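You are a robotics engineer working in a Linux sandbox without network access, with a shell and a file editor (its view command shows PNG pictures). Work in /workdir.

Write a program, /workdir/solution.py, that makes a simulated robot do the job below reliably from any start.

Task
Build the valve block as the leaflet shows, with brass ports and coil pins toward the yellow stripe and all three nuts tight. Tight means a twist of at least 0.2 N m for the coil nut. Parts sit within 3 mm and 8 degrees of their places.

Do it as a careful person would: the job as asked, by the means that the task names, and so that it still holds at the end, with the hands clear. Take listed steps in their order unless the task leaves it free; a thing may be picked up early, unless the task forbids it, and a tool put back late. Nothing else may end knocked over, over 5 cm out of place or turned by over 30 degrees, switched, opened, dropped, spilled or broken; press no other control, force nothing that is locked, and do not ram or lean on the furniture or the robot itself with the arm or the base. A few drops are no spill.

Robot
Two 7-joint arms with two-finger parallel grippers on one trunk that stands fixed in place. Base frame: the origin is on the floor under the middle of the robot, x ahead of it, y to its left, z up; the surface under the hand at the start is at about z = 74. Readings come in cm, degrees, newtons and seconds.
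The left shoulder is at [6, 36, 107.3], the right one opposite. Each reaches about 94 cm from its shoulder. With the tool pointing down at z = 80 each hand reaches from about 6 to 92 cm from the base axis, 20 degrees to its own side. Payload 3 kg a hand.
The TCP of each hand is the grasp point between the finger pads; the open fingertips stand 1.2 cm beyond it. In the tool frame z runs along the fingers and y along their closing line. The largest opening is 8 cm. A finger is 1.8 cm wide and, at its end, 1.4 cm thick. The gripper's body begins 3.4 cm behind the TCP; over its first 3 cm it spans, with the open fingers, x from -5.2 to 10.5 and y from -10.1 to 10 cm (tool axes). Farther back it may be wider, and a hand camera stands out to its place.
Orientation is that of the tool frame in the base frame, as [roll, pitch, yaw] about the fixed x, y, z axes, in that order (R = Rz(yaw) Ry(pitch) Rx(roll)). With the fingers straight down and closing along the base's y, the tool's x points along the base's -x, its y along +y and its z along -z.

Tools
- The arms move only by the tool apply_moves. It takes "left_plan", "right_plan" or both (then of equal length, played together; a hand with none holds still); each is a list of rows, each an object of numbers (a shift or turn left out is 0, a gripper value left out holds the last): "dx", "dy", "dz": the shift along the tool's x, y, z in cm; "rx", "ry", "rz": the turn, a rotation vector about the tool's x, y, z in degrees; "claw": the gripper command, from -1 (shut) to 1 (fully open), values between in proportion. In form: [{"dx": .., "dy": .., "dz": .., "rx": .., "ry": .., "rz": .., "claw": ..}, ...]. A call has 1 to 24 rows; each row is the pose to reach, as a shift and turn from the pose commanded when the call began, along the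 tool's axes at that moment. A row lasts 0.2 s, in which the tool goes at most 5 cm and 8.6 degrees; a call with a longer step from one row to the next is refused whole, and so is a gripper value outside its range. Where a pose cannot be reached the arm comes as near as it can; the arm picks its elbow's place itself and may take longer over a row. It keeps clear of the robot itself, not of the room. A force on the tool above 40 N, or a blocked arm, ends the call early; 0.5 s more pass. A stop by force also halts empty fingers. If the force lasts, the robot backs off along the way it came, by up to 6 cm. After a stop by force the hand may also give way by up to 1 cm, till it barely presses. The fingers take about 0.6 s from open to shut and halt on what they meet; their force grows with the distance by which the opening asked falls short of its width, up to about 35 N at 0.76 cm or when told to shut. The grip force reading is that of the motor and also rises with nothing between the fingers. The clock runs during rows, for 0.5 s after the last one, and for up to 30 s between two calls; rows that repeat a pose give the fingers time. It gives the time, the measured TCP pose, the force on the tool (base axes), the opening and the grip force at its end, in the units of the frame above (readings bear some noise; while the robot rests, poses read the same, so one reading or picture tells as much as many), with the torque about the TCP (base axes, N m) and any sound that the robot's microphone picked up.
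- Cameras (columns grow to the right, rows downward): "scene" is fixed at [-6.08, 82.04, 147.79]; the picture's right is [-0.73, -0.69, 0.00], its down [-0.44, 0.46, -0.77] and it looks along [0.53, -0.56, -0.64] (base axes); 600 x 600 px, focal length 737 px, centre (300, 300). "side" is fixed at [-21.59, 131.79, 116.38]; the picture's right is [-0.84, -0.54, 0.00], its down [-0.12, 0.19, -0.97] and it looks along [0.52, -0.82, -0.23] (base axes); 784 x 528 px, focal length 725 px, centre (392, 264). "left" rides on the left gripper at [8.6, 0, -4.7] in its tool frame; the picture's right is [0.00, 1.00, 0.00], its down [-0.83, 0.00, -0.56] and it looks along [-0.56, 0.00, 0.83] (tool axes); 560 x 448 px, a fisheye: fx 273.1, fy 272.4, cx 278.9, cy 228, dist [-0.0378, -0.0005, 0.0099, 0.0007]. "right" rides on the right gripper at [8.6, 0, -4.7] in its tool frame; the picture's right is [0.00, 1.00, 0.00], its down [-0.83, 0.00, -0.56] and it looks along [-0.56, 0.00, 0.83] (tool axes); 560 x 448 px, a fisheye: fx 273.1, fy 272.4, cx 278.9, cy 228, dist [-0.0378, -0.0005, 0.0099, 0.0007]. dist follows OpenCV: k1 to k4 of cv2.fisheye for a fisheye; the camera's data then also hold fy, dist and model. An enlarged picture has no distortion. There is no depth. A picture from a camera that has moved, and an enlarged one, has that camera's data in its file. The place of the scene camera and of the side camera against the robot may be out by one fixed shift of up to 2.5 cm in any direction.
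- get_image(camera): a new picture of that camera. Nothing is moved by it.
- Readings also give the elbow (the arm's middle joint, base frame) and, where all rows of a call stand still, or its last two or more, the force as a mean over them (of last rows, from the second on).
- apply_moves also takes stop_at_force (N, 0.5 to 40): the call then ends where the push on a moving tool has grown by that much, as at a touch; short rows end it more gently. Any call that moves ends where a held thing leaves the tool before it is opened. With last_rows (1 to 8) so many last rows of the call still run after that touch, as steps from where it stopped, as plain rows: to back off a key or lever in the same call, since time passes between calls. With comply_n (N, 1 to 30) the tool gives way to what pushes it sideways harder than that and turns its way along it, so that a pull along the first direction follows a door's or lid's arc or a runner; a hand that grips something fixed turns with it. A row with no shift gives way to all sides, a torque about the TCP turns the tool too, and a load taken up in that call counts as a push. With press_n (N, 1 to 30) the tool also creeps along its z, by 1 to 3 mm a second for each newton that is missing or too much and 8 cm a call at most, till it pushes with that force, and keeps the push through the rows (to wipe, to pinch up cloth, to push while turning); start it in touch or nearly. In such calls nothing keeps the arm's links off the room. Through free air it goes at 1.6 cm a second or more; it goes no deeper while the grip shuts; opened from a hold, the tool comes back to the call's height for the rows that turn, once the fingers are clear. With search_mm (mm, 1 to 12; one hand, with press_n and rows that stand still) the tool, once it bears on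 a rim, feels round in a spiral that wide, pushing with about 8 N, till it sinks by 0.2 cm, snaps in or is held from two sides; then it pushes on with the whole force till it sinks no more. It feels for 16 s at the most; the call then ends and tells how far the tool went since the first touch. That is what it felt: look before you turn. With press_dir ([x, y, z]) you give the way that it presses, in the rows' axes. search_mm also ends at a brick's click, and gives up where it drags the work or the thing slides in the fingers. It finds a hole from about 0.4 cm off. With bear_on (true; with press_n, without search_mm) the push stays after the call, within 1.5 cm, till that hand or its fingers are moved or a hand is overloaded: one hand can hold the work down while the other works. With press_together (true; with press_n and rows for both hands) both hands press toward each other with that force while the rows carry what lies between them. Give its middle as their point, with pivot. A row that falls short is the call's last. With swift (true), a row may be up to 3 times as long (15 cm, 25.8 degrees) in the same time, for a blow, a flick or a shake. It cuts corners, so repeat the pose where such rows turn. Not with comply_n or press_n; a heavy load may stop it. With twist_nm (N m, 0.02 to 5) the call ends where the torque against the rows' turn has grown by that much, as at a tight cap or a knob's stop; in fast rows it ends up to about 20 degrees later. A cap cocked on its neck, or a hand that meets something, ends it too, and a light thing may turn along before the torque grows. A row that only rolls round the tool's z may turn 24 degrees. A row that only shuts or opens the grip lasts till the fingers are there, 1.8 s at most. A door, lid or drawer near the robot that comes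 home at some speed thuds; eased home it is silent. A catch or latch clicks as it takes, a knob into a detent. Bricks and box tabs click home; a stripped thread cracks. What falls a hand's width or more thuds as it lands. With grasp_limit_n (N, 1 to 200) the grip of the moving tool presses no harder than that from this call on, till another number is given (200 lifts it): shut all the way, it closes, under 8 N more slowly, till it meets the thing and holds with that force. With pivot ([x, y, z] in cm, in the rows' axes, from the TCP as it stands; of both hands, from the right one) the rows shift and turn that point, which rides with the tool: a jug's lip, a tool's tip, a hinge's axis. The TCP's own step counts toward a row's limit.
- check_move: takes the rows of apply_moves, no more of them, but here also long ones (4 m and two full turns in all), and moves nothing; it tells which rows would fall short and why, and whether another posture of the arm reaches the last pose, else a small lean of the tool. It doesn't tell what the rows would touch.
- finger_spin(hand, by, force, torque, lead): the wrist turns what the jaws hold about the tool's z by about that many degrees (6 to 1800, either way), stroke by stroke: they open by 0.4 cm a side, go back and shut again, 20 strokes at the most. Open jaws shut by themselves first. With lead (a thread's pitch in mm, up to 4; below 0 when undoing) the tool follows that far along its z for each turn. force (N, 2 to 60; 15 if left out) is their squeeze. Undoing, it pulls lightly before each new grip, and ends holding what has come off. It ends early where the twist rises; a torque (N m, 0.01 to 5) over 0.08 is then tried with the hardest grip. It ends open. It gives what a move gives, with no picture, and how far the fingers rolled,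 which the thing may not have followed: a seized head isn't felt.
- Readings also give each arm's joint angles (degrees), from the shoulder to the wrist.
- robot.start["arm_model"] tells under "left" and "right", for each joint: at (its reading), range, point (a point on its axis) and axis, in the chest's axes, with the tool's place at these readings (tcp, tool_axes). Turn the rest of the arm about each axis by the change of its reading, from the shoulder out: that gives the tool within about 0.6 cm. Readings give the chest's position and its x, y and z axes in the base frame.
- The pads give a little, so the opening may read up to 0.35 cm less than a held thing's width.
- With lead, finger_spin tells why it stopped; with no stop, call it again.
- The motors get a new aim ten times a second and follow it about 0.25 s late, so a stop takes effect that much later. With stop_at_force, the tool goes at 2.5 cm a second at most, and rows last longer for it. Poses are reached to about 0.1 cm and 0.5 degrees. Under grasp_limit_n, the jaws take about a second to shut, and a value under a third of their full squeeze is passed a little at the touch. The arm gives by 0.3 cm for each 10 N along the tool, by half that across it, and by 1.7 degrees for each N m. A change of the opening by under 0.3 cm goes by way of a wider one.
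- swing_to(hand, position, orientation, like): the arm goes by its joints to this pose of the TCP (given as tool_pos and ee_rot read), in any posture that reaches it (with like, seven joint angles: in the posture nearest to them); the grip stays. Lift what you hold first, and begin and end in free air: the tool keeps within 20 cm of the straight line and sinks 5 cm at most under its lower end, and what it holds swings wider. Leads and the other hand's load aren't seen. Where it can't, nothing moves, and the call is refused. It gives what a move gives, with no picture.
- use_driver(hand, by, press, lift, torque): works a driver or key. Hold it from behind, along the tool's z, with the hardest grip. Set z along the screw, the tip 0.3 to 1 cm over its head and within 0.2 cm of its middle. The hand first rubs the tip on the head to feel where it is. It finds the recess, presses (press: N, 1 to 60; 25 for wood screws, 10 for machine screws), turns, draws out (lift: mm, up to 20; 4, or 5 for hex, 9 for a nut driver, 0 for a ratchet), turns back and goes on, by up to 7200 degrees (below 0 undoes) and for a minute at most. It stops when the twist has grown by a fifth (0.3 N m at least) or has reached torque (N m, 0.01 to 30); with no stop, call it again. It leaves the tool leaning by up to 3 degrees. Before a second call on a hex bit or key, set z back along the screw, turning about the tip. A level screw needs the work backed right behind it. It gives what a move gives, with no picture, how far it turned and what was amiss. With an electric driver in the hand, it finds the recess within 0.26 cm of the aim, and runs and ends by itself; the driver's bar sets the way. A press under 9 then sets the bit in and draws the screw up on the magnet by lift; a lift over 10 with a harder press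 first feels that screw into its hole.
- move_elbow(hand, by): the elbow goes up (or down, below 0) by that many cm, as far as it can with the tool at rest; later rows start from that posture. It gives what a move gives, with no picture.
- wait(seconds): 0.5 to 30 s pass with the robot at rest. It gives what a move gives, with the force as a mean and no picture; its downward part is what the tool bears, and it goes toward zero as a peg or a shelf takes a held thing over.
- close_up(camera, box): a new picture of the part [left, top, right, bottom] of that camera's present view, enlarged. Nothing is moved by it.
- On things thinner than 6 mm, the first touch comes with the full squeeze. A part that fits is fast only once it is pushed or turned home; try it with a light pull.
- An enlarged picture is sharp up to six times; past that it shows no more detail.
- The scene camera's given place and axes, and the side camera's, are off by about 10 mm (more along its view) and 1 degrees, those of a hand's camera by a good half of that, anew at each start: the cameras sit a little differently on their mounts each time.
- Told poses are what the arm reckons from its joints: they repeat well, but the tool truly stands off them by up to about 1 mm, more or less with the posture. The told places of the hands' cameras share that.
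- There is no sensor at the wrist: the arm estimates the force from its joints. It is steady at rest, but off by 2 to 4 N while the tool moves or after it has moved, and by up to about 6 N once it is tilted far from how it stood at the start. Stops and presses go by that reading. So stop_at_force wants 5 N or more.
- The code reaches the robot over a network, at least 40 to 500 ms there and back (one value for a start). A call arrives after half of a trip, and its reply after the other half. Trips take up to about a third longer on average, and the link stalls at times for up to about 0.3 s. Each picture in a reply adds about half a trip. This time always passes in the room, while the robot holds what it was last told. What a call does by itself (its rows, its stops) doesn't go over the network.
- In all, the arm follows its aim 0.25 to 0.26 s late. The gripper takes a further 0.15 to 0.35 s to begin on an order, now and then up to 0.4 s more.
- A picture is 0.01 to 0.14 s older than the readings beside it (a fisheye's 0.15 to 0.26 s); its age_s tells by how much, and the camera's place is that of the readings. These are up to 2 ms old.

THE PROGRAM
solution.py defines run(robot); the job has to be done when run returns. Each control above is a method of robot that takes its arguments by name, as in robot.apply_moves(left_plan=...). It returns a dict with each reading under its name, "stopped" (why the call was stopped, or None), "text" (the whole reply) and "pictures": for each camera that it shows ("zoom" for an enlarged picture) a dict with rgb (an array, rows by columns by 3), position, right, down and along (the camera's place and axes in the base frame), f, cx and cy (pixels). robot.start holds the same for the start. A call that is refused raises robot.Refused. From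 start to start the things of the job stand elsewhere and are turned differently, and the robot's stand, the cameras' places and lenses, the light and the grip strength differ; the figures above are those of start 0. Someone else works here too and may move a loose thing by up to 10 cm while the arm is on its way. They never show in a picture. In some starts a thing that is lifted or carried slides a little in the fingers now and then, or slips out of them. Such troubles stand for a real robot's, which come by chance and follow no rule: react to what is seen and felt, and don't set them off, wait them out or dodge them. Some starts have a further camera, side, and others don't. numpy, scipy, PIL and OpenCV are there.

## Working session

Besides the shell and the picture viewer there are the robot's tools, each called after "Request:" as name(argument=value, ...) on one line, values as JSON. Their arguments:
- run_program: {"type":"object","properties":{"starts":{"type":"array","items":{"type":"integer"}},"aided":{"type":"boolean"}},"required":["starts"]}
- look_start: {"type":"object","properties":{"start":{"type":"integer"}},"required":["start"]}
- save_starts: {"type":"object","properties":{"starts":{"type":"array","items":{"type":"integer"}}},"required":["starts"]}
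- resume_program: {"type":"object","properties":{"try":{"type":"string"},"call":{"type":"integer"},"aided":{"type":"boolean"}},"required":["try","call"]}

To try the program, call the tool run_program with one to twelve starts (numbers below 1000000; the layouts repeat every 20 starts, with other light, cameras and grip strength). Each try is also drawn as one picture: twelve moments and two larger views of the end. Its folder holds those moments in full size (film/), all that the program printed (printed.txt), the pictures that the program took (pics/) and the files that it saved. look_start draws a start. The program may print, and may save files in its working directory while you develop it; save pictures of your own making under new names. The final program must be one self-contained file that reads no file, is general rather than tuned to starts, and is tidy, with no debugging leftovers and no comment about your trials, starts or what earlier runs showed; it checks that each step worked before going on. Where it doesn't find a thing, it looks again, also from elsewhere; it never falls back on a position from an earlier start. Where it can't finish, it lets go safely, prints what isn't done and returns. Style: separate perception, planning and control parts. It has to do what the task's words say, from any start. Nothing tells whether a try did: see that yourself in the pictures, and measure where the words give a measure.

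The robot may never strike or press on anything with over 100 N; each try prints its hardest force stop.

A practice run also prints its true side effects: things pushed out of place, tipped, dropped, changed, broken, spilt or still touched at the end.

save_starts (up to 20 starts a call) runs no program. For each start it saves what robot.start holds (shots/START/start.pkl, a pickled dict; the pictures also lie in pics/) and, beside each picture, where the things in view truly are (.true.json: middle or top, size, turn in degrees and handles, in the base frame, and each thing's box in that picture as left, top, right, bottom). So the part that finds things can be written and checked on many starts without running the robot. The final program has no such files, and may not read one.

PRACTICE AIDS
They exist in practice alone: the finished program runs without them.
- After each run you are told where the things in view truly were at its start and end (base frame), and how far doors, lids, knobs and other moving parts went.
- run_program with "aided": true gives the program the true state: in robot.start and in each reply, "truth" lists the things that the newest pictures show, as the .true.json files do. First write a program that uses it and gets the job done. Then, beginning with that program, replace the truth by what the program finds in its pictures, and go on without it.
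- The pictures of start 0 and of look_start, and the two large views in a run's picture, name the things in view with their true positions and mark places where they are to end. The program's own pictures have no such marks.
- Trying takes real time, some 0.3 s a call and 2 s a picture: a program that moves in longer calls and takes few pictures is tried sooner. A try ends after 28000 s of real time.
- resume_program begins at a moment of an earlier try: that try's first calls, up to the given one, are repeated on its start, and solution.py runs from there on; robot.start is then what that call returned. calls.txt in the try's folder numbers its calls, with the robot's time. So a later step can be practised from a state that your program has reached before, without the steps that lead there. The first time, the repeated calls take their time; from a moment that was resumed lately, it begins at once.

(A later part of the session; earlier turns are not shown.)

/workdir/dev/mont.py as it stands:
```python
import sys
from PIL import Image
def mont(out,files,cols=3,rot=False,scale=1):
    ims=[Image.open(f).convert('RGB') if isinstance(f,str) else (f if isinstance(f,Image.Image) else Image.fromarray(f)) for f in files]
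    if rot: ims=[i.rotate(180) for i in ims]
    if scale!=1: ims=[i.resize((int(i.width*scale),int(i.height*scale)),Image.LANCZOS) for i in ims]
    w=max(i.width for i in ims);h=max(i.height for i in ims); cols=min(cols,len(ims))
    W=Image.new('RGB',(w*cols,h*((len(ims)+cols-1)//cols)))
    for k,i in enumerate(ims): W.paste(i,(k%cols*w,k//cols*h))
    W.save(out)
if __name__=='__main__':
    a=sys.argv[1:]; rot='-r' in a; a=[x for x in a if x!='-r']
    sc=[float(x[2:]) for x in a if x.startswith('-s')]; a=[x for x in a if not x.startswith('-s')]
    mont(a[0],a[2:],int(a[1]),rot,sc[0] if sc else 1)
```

```bash
cd /workdir; d=$(ls -d runs/* | tail -1); echo $d; sed -n '/HOLD/,$p' $d/printed.txt | cut -c1-320 | head -44; cd $d;  python3 ../../dev/mont.py -r -s1.5 ../../view/a.png 2 room0.png room1.png
```

```text
runs/010_start0
HOLD
196.2 [41.87, 6.54, 83.69] [-179.8, 0.1, 129.4] [-1.0, -0.5, 0.6] [0.02, -0.07, 0.1] 3.64 -5.8  
over       t=200.3 p=[54.68  1.54 86.76] err=[ 0.06  0.06 -0.04] rerr=[-0.09 -0.19  0.33] F=[0.3, -0.7, 1.8] T=[-0.09, -0.15, -0.16] w=0.0 g=25.9  
down       t=205.2 p=[54.6   2.52 76.8 ] err=[0.04 0.04 0.  ] rerr=[ 0.01 -0.19  0.03] F=[-0.3, -1.2, 0.5] T=[-0.1, 0.04, 0.02] w=0.0 g=25.5  
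in         t=206.8 p=[54.53  3.48 76.78] err=[ 0.03  0.   -0.02] rerr=[ 0.01 -0.19  0.03] F=[-0.5, -2.6, 0.3] T=[0.1, -0.16, 0.04] w=0.0 g=25.4  
       [('manifold', [46.6, 7.8, 78.5], -177.0), ('coil nut', [41.8, 6.5, 82.9], -153.0)]
left hand would fall short: row 4, 5, 6, 7, 8, 9, 10, 11, 12, 13 (row 4: the arm would meet the other arm; short by 0.0 cm and 15.0 degrees; no clear posture reaches the last pose from here; it does with the tool turned by [-6.0, 14.0, 0.0] degrees about the base axes)
4 every row is in reach every row is in reach
6 every row is in reach every row is in reach
8 every row is in reach every row is in reach
10 every row is in reach every row is in reach
212.2 [41.83, 6.51, 83.69] [-179.8, 0.1, 129.7] [-2.1, -1.0, -0.4] [0.02, -0.08, 0.04] 2.47 -5.4  
213.6 [41.83, 6.51, 83.69] [-179.9, 0.1, 119.8] [-0.4, -1.0, -0.1] [-0.03, -0.03, -0.13] 2.47 -14.6  
214.8 [41.83, 6.51, 83.68] [-179.9, 0.1, 110.0] [-0.8, -0.9, 0.3] [0.04, 0.0, -0.07] 2.47 -23.7  
       [('manifold', [46.6, 7.8, 78.5], -177.0), ('coil nut', [41.8, 6.5, 82.9], -173.0)]
216.7 [41.83, 6.51, 83.68] [-179.9, 0.0, 100.1] [-1.1, 0.1, 0.2] [-0.01, 0.06, 0.07] 2.47 -32.9  
218.0 [41.82, 6.59, 83.67] [-179.9, 0.0, 90.6] [-3.6, 1.7, 0.8] [-0.05, -0.08, 0.4] 2.47 -41.6  
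       [('manifold', [46.7, 7.8, 78.5], -178.0), ('coil nut', [41.8, 6.6, 82.9], 168.0)]
219.8 [41.82, 6.54, 83.67] [179.9, 0.1, 83.9] [-1.7, 1.2, 0.2] [-0.11, -0.09, 0.15] 2.52 -47.8  
220.8 [41.82, 6.54, 83.67] [179.9, 0.1, 83.8] [-1.2, 0.7, -0.4] [-0.14, 0.01, 0.15] 2.5 -47.8  
       [('manifold', [46.7, 7.8, 78.5], -179.0), ('coil nut', [41.8, 6.7, 82.9], 166.0)]
222.4 [41.82, 6.54, 83.67] [179.8, 0.1, 83.8] [-0.6, 1.6, -0.1] [-0.1, 0.02, 0.17] 2.5 -47.7  
223.4 [41.82, 6.55, 83.67] [179.8, 0.1, 83.8] [-1.0, 1.9, 0.1] [-0.23, 0.09, 0.14] 2.5 -47.7  
       [('manifold', [46.7, 7.8, 78.5], -179.0), ('coil nut', [41.8, 6.7, 82.9], 166.0)]
       [('manifold', [46.7, 7.8, 78.5], -179.0), ('coil nut', [41.8, 6.7, 82.9], 166.0)]
226.9 [41.78, 6.52, 83.63] [-179.6, 0.2, 143.4] [-1.3, -0.5, -0.9] [-0.11, -0.09, -0.08] 3.59 7.2  
228.3 [41.8, 6.53, 83.63] [-179.7, 0.2, 143.3] [-0.4, -0.1, 0.6] [-0.01, -0.08, 0.06] 2.52 7.2  
229.6 [41.81, 6.57, 83.63] [-179.9, 0.0, 133.8] [-0.4, 0.2, -0.6] [-0.05, 0.03, 0.19] 2.52 -1.4  
230.8 [41.8, 6.55, 83.64] [180.0, 0.0, 123.6] [-0.2, -0.8, -0.8] [0.13, 0.04, -0.06] 2.47 -10.7  
       [('manifold', [46.6, 7.8, 78.5], -179.0), ('coil nut', [41.7, 6.7, 82.9], 166.0)]
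232.7 [41.86, 6.56, 83.65] [-180.0, -0.1, 114.0] [-2.1, 1.7, -0.3] [0.04, -0.2, 0.25] 2.5 -19.6  
233.9 [41.83, 6.49, 83.66] [-180.0, 0.0, 103.9] [-0.2, 0.9, 0.8] [-0.3, 0.07, 0.02] 2.52 -30.0  
       [('manifold', [46.6, 7.9, 78.5], -179.0), ('coil nut', [41.7, 6.8, 82.9], 164.0)]
235.7 [41.8, 6.46, 83.66] [180.0, 0.0, 93.4] [-1.3, -0.4, 0.6] [-0.13, 0.17, -0.13] 2.5 -39.7  
237.0 [41.83, 6.59, 83.65] [180.0, -0.1, 84.5] [-1.1, 1.6, -0.7] [-0.09, -0.08, 0.24] 2.47 -48.0  
       [('manifold', [46.8, 8.0, 78.5], 180.0), ('coil nut', [41.8, 7.1, 82.9], 163.0)]
238.6 [41.82, 6.59, 83.65] [-180.0, -0.1, 84.2] [-1.6, 1.4, -0.9] [-0.07, -0.19, 0.21] 2.47 -48.4  
239.6 [41.82, 6.58, 83.65] [180.0, -0.1, 84.1] [-3.4, 3.8, 1.8] [-0.05, 0.13, 0.08] 2.47 -48.5  
       [('manifold', [46.8, 8.0, 78.5], 180.0), ('coil nut', [41.8, 7.0, 82.9], 162.0)]
       [('manifold', [46.8, 8.0, 78.5], 180.0), ('coil nut', [41.8, 7.0, 82.9], 162.0)]
242.9 [41.79, 6.46, 83.67] [-179.8, 0.3, 143.6] [-0.5, 0.8, -0.8] [-0.17, 0.02, 0.0] 3.59 6.9  
244.3 [41.84, 6.51, 83.7] [-179.8, 0.3, 143.5] [0.6, 1.3, 0.1] [0.06, -0.12, -0.05] 2.5 6.8  
245.6 [41.83, 6.51, 83.7] [-179.9, 0.2, 134.0] [-0.9, -0.9, -1.0] [-0.07, 0.0, 0.03] 2.52 -2.0  
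246.9 [41.81, 6.46, 83.7] [180.0, 0.2, 123.6] [-2.7, -1.4, 0.1] [0.02, -0.15, 0.02] 2.5 -11.6  
```

```bash
cd /workdir; ls; ls dev runs; cat dev/base.py; cat dev/kin.py; cat solution.py
```

```text
dev
pics
runs
shots
solution.py
start0
view
dev:
base.py
cal0.npy
cal0.py
kin.py
meas.py
meas2.py
meas3.py
mont.py
summ.py

runs:
002_start0
003_start0
004_start0
005_start0
006_start0
007_start0
008_start0
009_start0
010_start0
import numpy as np, pickle, time, os
from scipy.spatial.transform import Rotation as Rot
from PIL import Image
class Bot:
    def __init__(s, robot):
        s.r=robot; s.last=robot.start; s.n=0; s.log=[]
        s.cmd={h:s.pose(h) for h in('left','right')}
    def pose(s,h):
        return np.array(s.last[h+'_tool_pos'],float), Rot.from_euler('xyz',s.last[h+'_ee_rot'],degrees=True).as_matrix()
    def go(s,h,p,R=None,claw=None,step=4.5,**kw):
        while True:
            p0,R0=s.cmd[h]
            if R is None: R=R0
            d=R0.T@(np.array(p,float)-p0); rv=Rot.from_matrix(R0.T@R).as_rotvec(degrees=True)
            n=max(1,int(np.ceil(max(np.linalg.norm(d)/step,np.linalg.norm(rv)/8))))
            m=min(n,24); rows=[]
            for i in range(1,m+1):
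                r=dict(zip(('dx','dy','dz','rx','ry','rz'),map(float,np.r_[d,rv]*i/n)))
                if claw is not None: r['claw']=claw
                rows.append(r)
            s.last=s.r.apply_moves(**{h+'_plan':rows},**kw)
            s.cmd[h]=(p0+R0@d*m/n, R0@Rot.from_rotvec(rv*m/n,degrees=True).as_matrix())
            if s.last['stopped']:
                s.cmd[h]=s.pose(h); return s.last
            if m==n: return s.last
    def save(s,name,rep,key):
        pic=rep['pictures'][key]
        Image.fromarray(pic['rgb']).save(name+'.png')
        pickle.dump(dict(pic=pic,read={k:v for k,v in s.last.items() if k not in('pictures',)},truth=rep.get('truth')),open(name+'.pkl','wb'))
        return pic
def down(yaw,tilt=0):
    return Rot.from_euler('z',yaw,degrees=True).as_matrix()@np.diag([-1.,1,-1])@Rot.from_euler('y',tilt,degrees=True).as_matrix()
def cam_in_tool(start,h):
    p=np.array(start[h+'_tool_pos']);R=Rot.from_euler('xyz',start[h+'_ee_rot'],degrees=True).as_matrix();c=start['pictures'][h]
    return R.T@(c['position']-p), R.T@np.c_[c['right'],c['down'],c['along']]
def fish(c,X):
    X=np.atleast_2d(X); r=np.hypot(X[:,0],X[:,1])+1e-12; t=np.arctan2(r,X[:,2]); k=c['dist']
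    td=t*(1+k[0]*t**2+k[1]*t**4+k[2]*t**6+k[3]*t**8)
    return np.c_[c['cx']+c['f']*td*X[:,0]/r, c['cy']+c['fy']*td*X[:,1]/r]
def zoom_at(b,h,name,P,rad):
    p,R=b.pose(h); ct,cR=cam_in_tool(b.r.start,h); C=p+R@ct; RC=R@cR
    X=RC.T@(np.array(P)-C); c=b.r.start['pictures'][h]; u=fish(c,X)[0]; r=c['f']*np.arctan(rad/np.linalg.norm(X))
    box=[int(max(0,u[0]-r)),int(max(0,u[1]-r)),int(min(560,u[0]+r)),int(min(448,u[1]+r))]
    rep=b.r.close_up(camera=h,box=box); rep['pictures']['zoom']['box']=box
    return b.save(name,rep,'zoom')
def view_pose(b,h,P,yaw,tilt,dist):
    ct,cR=cam_in_tool(b.r.start,h); R=down(yaw,tilt)
    return np.array(P)-dist*(R@cR[:,2])-R@ct, R
def claw(w): return w/4-1
def show(b,h,tag):
    p,R=b.pose(h); c,Rc=b.cmd[h]; L=b.last
    print(f"{tag:10s} t={L['clock']} p={np.round(p,2)} err={np.round(p-c,2)} rerr={np.round(Rot.from_matrix(R@Rc.T).as_rotvec(degrees=True),2)} F={L[h+'_ft_force']} T={L[h+'_wrist_torque']} w={L[h+'_width']} g={L[h+'_finger_force']}",(L['stopped'] or '')[:70],{k:v for k,v in L.items() if not k.startswith(('stopped','left_','right_','chest','left joints','right joints')) and k not in('text','stopped','clock','truth','pictures')} or '')
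def axes(y): y=np.radians(y); return np.array([np.cos(y),np.sin(y),0]),np.array([-np.sin(y),np.cos(y),0])
Z=np.array([0,0,1.])
def tr(b,name): 
    r=b.r.get_image(camera='scene'); print([(t['name'],t['centre'],t['yaw'],t['tilt']) for t in r['truth'] if abs(t['centre'][1]-7.9)<4])
import numpy as np, pickle
from scipy.spatial.transform import Rotation as Rot
def fk(start,h,q):
    m=start['arm_model'][h]; R=np.eye(3); t=np.zeros(3); pts=[]
    for i in range(7):
        p=np.array(m['point'][i]); a=np.array(m['axis'][i]); pts.append(R@p+t)
        Ri=Rot.from_rotvec(a*np.radians(q[i]-m['at'][i])).as_matrix()
        t=t+R@(p-Ri@p); R=R@Ri
    c=np.array(start['chest position'])
    return np.array(pts)+c, R@m['tcp']+t+c, R@np.array(m['tool_axes']).T
if __name__=='__main__':
    np.set_printoptions(precision=2,suppress=True)
    s=pickle.load(open('shots/0/start.pkl','rb'))
    for q in ([32.2, -35.7, -12.2, 156.9, 39.1, 41.8, -70.8],[29.2, -35.2, -9.6, 156.6, 41.7, 43.2, -73.9],[44.3, -24.9, -17.0, 151.4, 59.2, 42.8, -104.7]):
        print(*fk(s,'right',q),sep='\n')
import numpy as np, pickle, time, os
from scipy.spatial.transform import Rotation as Rot
from PIL import Image
class Bot:
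    def __init__(s, robot):
        s.r=robot; s.last=robot.start; s.n=0; s.log=[]
        s.cmd={h:s.pose(h) for h in('left','right')}
    def pose(s,h):
        return np.array(s.last[h+'_tool_pos'],float), Rot.from_euler('xyz',s.last[h+'_ee_rot'],degrees=True).as_matrix()
    def go(s,h,p,R=None,claw=None,step=4.5,**kw):
        while True:
            p0,R0=s.cmd[h]
            if R is None: R=R0
            d=R0.T@(np.array(p,float)-p0); rv=Rot.from_matrix(R0.T@R).as_rotvec(degrees=True)
            n=max(1,int(np.ceil(max(np.linalg.norm(d)/step,np.linalg.norm(rv)/8))))
            m=min(n,24); rows=[]
            for i in range(1,m+1):
                r=dict(zip(('dx','dy','dz','rx','ry','rz'),map(float,np.r_[d,rv]*i/n)))
                if claw is not None: r['claw']=claw
                rows.append(r)
            s.last=s.r.apply_moves(**{h+'_plan':rows},**kw)
            s.cmd[h]=(p0+R0@d*m/n, R0@Rot.from_rotvec(rv*m/n,degrees=True).as_matrix())
            if s.last['stopped']:
                s.cmd[h]=s.pose(h); return s.last
            if m==n: return s.last
    def save(s,name,rep,key):
        pic=rep['pictures'][key]
        Image.fromarray(pic['rgb']).save(name+'.png')
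        pickle.dump(dict(pic=pic,read={k:v for k,v in s.last.items() if k not in('pictures',)},truth=rep.get('truth')),open(name+'.pkl','wb'))
        return pic
def down(yaw,tilt=0):
    return Rot.from_euler('z',yaw,degrees=True).as_matrix()@np.diag([-1.,1,-1])@Rot.from_euler('y',tilt,degrees=True).as_matrix()
def cam_in_tool(start,h):
    p=np.array(start[h+'_tool_pos']);R=Rot.from_euler('xyz',start[h+'_ee_rot'],degrees=True).as_matrix();c=start['pictures'][h]
    return R.T@(c['position']-p), R.T@np.c_[c['right'],c['down'],c['along']]
def fish(c,X):
    X=np.atleast_2d(X); r=np.hypot(X[:,0],X[:,1])+1e-12; t=np.arctan2(r,X[:,2]); k=c['dist']
    td=t*(1+k[0]*t**2+k[1]*t**4+k[2]*t**6+k[3]*t**8)
    return np.c_[c['cx']+c['f']*td*X[:,0]/r, c['cy']+c['fy']*td*X[:,1]/r]
def zoom_at(b,h,name,P,rad):
    p,R=b.pose(h); ct,cR=cam_in_tool(b.r.start,h); C=p+R@ct; RC=R@cR
    X=RC.T@(np.array(P)-C); c=b.r.start['pictures'][h]; u=fish(c,X)[0]; r=c['f']*np.arctan(rad/np.linalg.norm(X))
    box=[int(max(0,u[0]-r)),int(max(0,u[1]-r)),int(min(560,u[0]+r)),int(min(448,u[1]+r))]
    rep=b.r.close_up(camera=h,box=box); rep['pictures']['zoom']['box']=box
    return b.save(name,rep,'zoom')
def view_pose(b,h,P,yaw,tilt,dist):
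    ct,cR=cam_in_tool(b.r.start,h); R=down(yaw,tilt)
    return np.array(P)-dist*(R@cR[:,2])-R@ct, R
def claw(w): return w/4-1
def show(b,h,tag):
    p,R=b.pose(h); c,Rc=b.cmd[h]; L=b.last
    print(f"{tag:10s} t={L['clock']} p={np.round(p,2)} err={np.round(p-c,2)} rerr={np.round(Rot.from_matrix(R@Rc.T).as_rotvec(degrees=True),2)} F={L[h+'_ft_force']} T={L[h+'_wrist_torque']} w={L[h+'_width']} g={L[h+'_finger_force']}",(L['stopped'] or '')[:70],{k:v for k,v in L.items() if not k.startswith(('stopped','left_','right_','chest','left joints','right joints')) and k not in('text','stopped','clock','truth','pictures')} or '')
def axes(y): y=np.radians(y); return np.array([np.cos(y),np.sin(y),0]),np.array([-np.sin(y),np.cos(y),0])
Z=np.array([0,0,1.])
def tr(b,name): 
    r=b.r.get_image(camera='scene'); print([(t['name'],t['centre'],t['yaw'],t['tilt']) for t in r['truth'] if abs(t['centre'][1]-7.9)<4])
def tq(b):
    r=b.r.get_image(camera='scene'); print('      ',[(t['name'][-8:],t['centre'],t['yaw']) for t in r['truth'] if t['name']=='valve manifold' or t['centre'][2]>82 and t['name']=='coil nut'])
def run(robot):
    b=Bot(robot); h='left'; tr(b,'')
    def rows(L,**kw):
        b.last=robot.apply_moves(left_plan=L,**kw); L=b.last
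        print(L['clock'],L['left_tool_pos'],L['left_ee_rot'],L['left_ft_force'],L['left_wrist_torque'],L['left_width'],L['left_joint angles'][6],(L['stopped'] or '')[:90],[ (k,v) for k,v in L.items() if 'sound' in k or 'heard' in k] or '')
    g=np.array([50.81,-11.99,74.06+1.5])
    for k in range(3):
        b.go(h,g+3*Z,claw=claw(4.2)); b.go(h,g,step=.5); show(b,h,'at')
        b.go(h,g,claw=-1); show(b,h,'shut')
        b.go(h,g*[1,1,0]+88*Z,step=2); show(b,h,'lift')
        if b.last['left_width']>2: break
        r=robot.get_image(camera='left'); t=min([t for t in r['truth'] if t['name']=='coil nut'],key=lambda t:np.linalg.norm(t['centre']-g)); print(t); g[:2]=t['centre'][:2]
    t=np.array([41.81,6.55,76.868+1.5])
    b.go(h,t+9.6*Z,down(30))
    c=np.zeros(3)
    for z in (8,7,6.5):
        b.go(h,t+z*Z+c,step=.5); show(b,h,'hover'); c-=.6*(b.pose(h)[0]-(t+z*Z))
    if b.last['left_width']<2: return
    b.go(h,t+6.1*Z+c,step=.1); show(b,h,'on')
    op=claw(3.6)
    for s in range(10):
        rows([dict(claw=-1)]+[dict(dz=.075)]+[dict(dz=.075,rz=22.5*i) for i in range(1,9)]+[dict(dz=.075,rz=180)])
        if b.last['left_width']<2: return
        rows([dict(claw=op)]+[dict(rz=-22.5*i) for i in range(1,9)])
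    print('HOLD')
    rows([dict(rz=20*i) for i in range(1,5)])
    ax,ay=axes(-176.6); post=np.array([41.8,6.53,76.8]); P=post-12.5*ax+(2.2+1.6)*ay
    b.go('right',P+10*Z+2*ay,down(93.4,-22),claw=-1); show(b,'right','over')
    b.go('right',P+1*ay,step=1,stop_at_force=8); show(b,'right','down')
    b.go('right',P,step=.3); show(b,'right','in'); tq(b)
    print(robot.check_move(left_plan=[dict(rz=15*i) for i in range(1,14)])['text'])
    for d in (4,6,8,10): print(d,robot.check_move(right_plan=[dict(dy=d)])['text'],robot.check_move(right_plan=[dict(dy=-d)])['text'])
    for s in range(3):
        rows([dict(claw=-1)])
        for k in range(8):
            rows([dict(rz=5*i) for i in range(1,3)])
            if s<2 and k%2: tq(b)
        tq(b)
        rows([dict(claw=op)]+[dict(rz=-20*i) for i in range(1,5)])
    b.last=robot.finger_spin(hand=h,by=60,lead=1.5,torque=0.25); print(b.last['text'][-330:]); tq(b)
    b.last=robot.finger_spin(hand=h,by=60,lead=1.5,torque=0.6); print(b.last['text'][-330:]); tq(b)
    print('UNDO')
    rows([dict(claw=-1)])
    for k in range(6):
        rows([dict(rz=-2.5*i) for i in range(1,3)])
    tq(b)
    rows([dict(claw=op),dict(dz=-4),dict(dz=-8)]); b.cmd[h]=b.pose(h)
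    b.go('right',P+10*Z+2*ay); b.go('right',[45,-30,100],down(0),claw=1)
    b.go(h,[45,15,105],down(-125,-55)); b.save('room0',robot.get_image(camera=h),h)
    b.go(h,[58,5,110],down(-125,-55)); b.save('room1',robot.get_image(camera=h),h)
```

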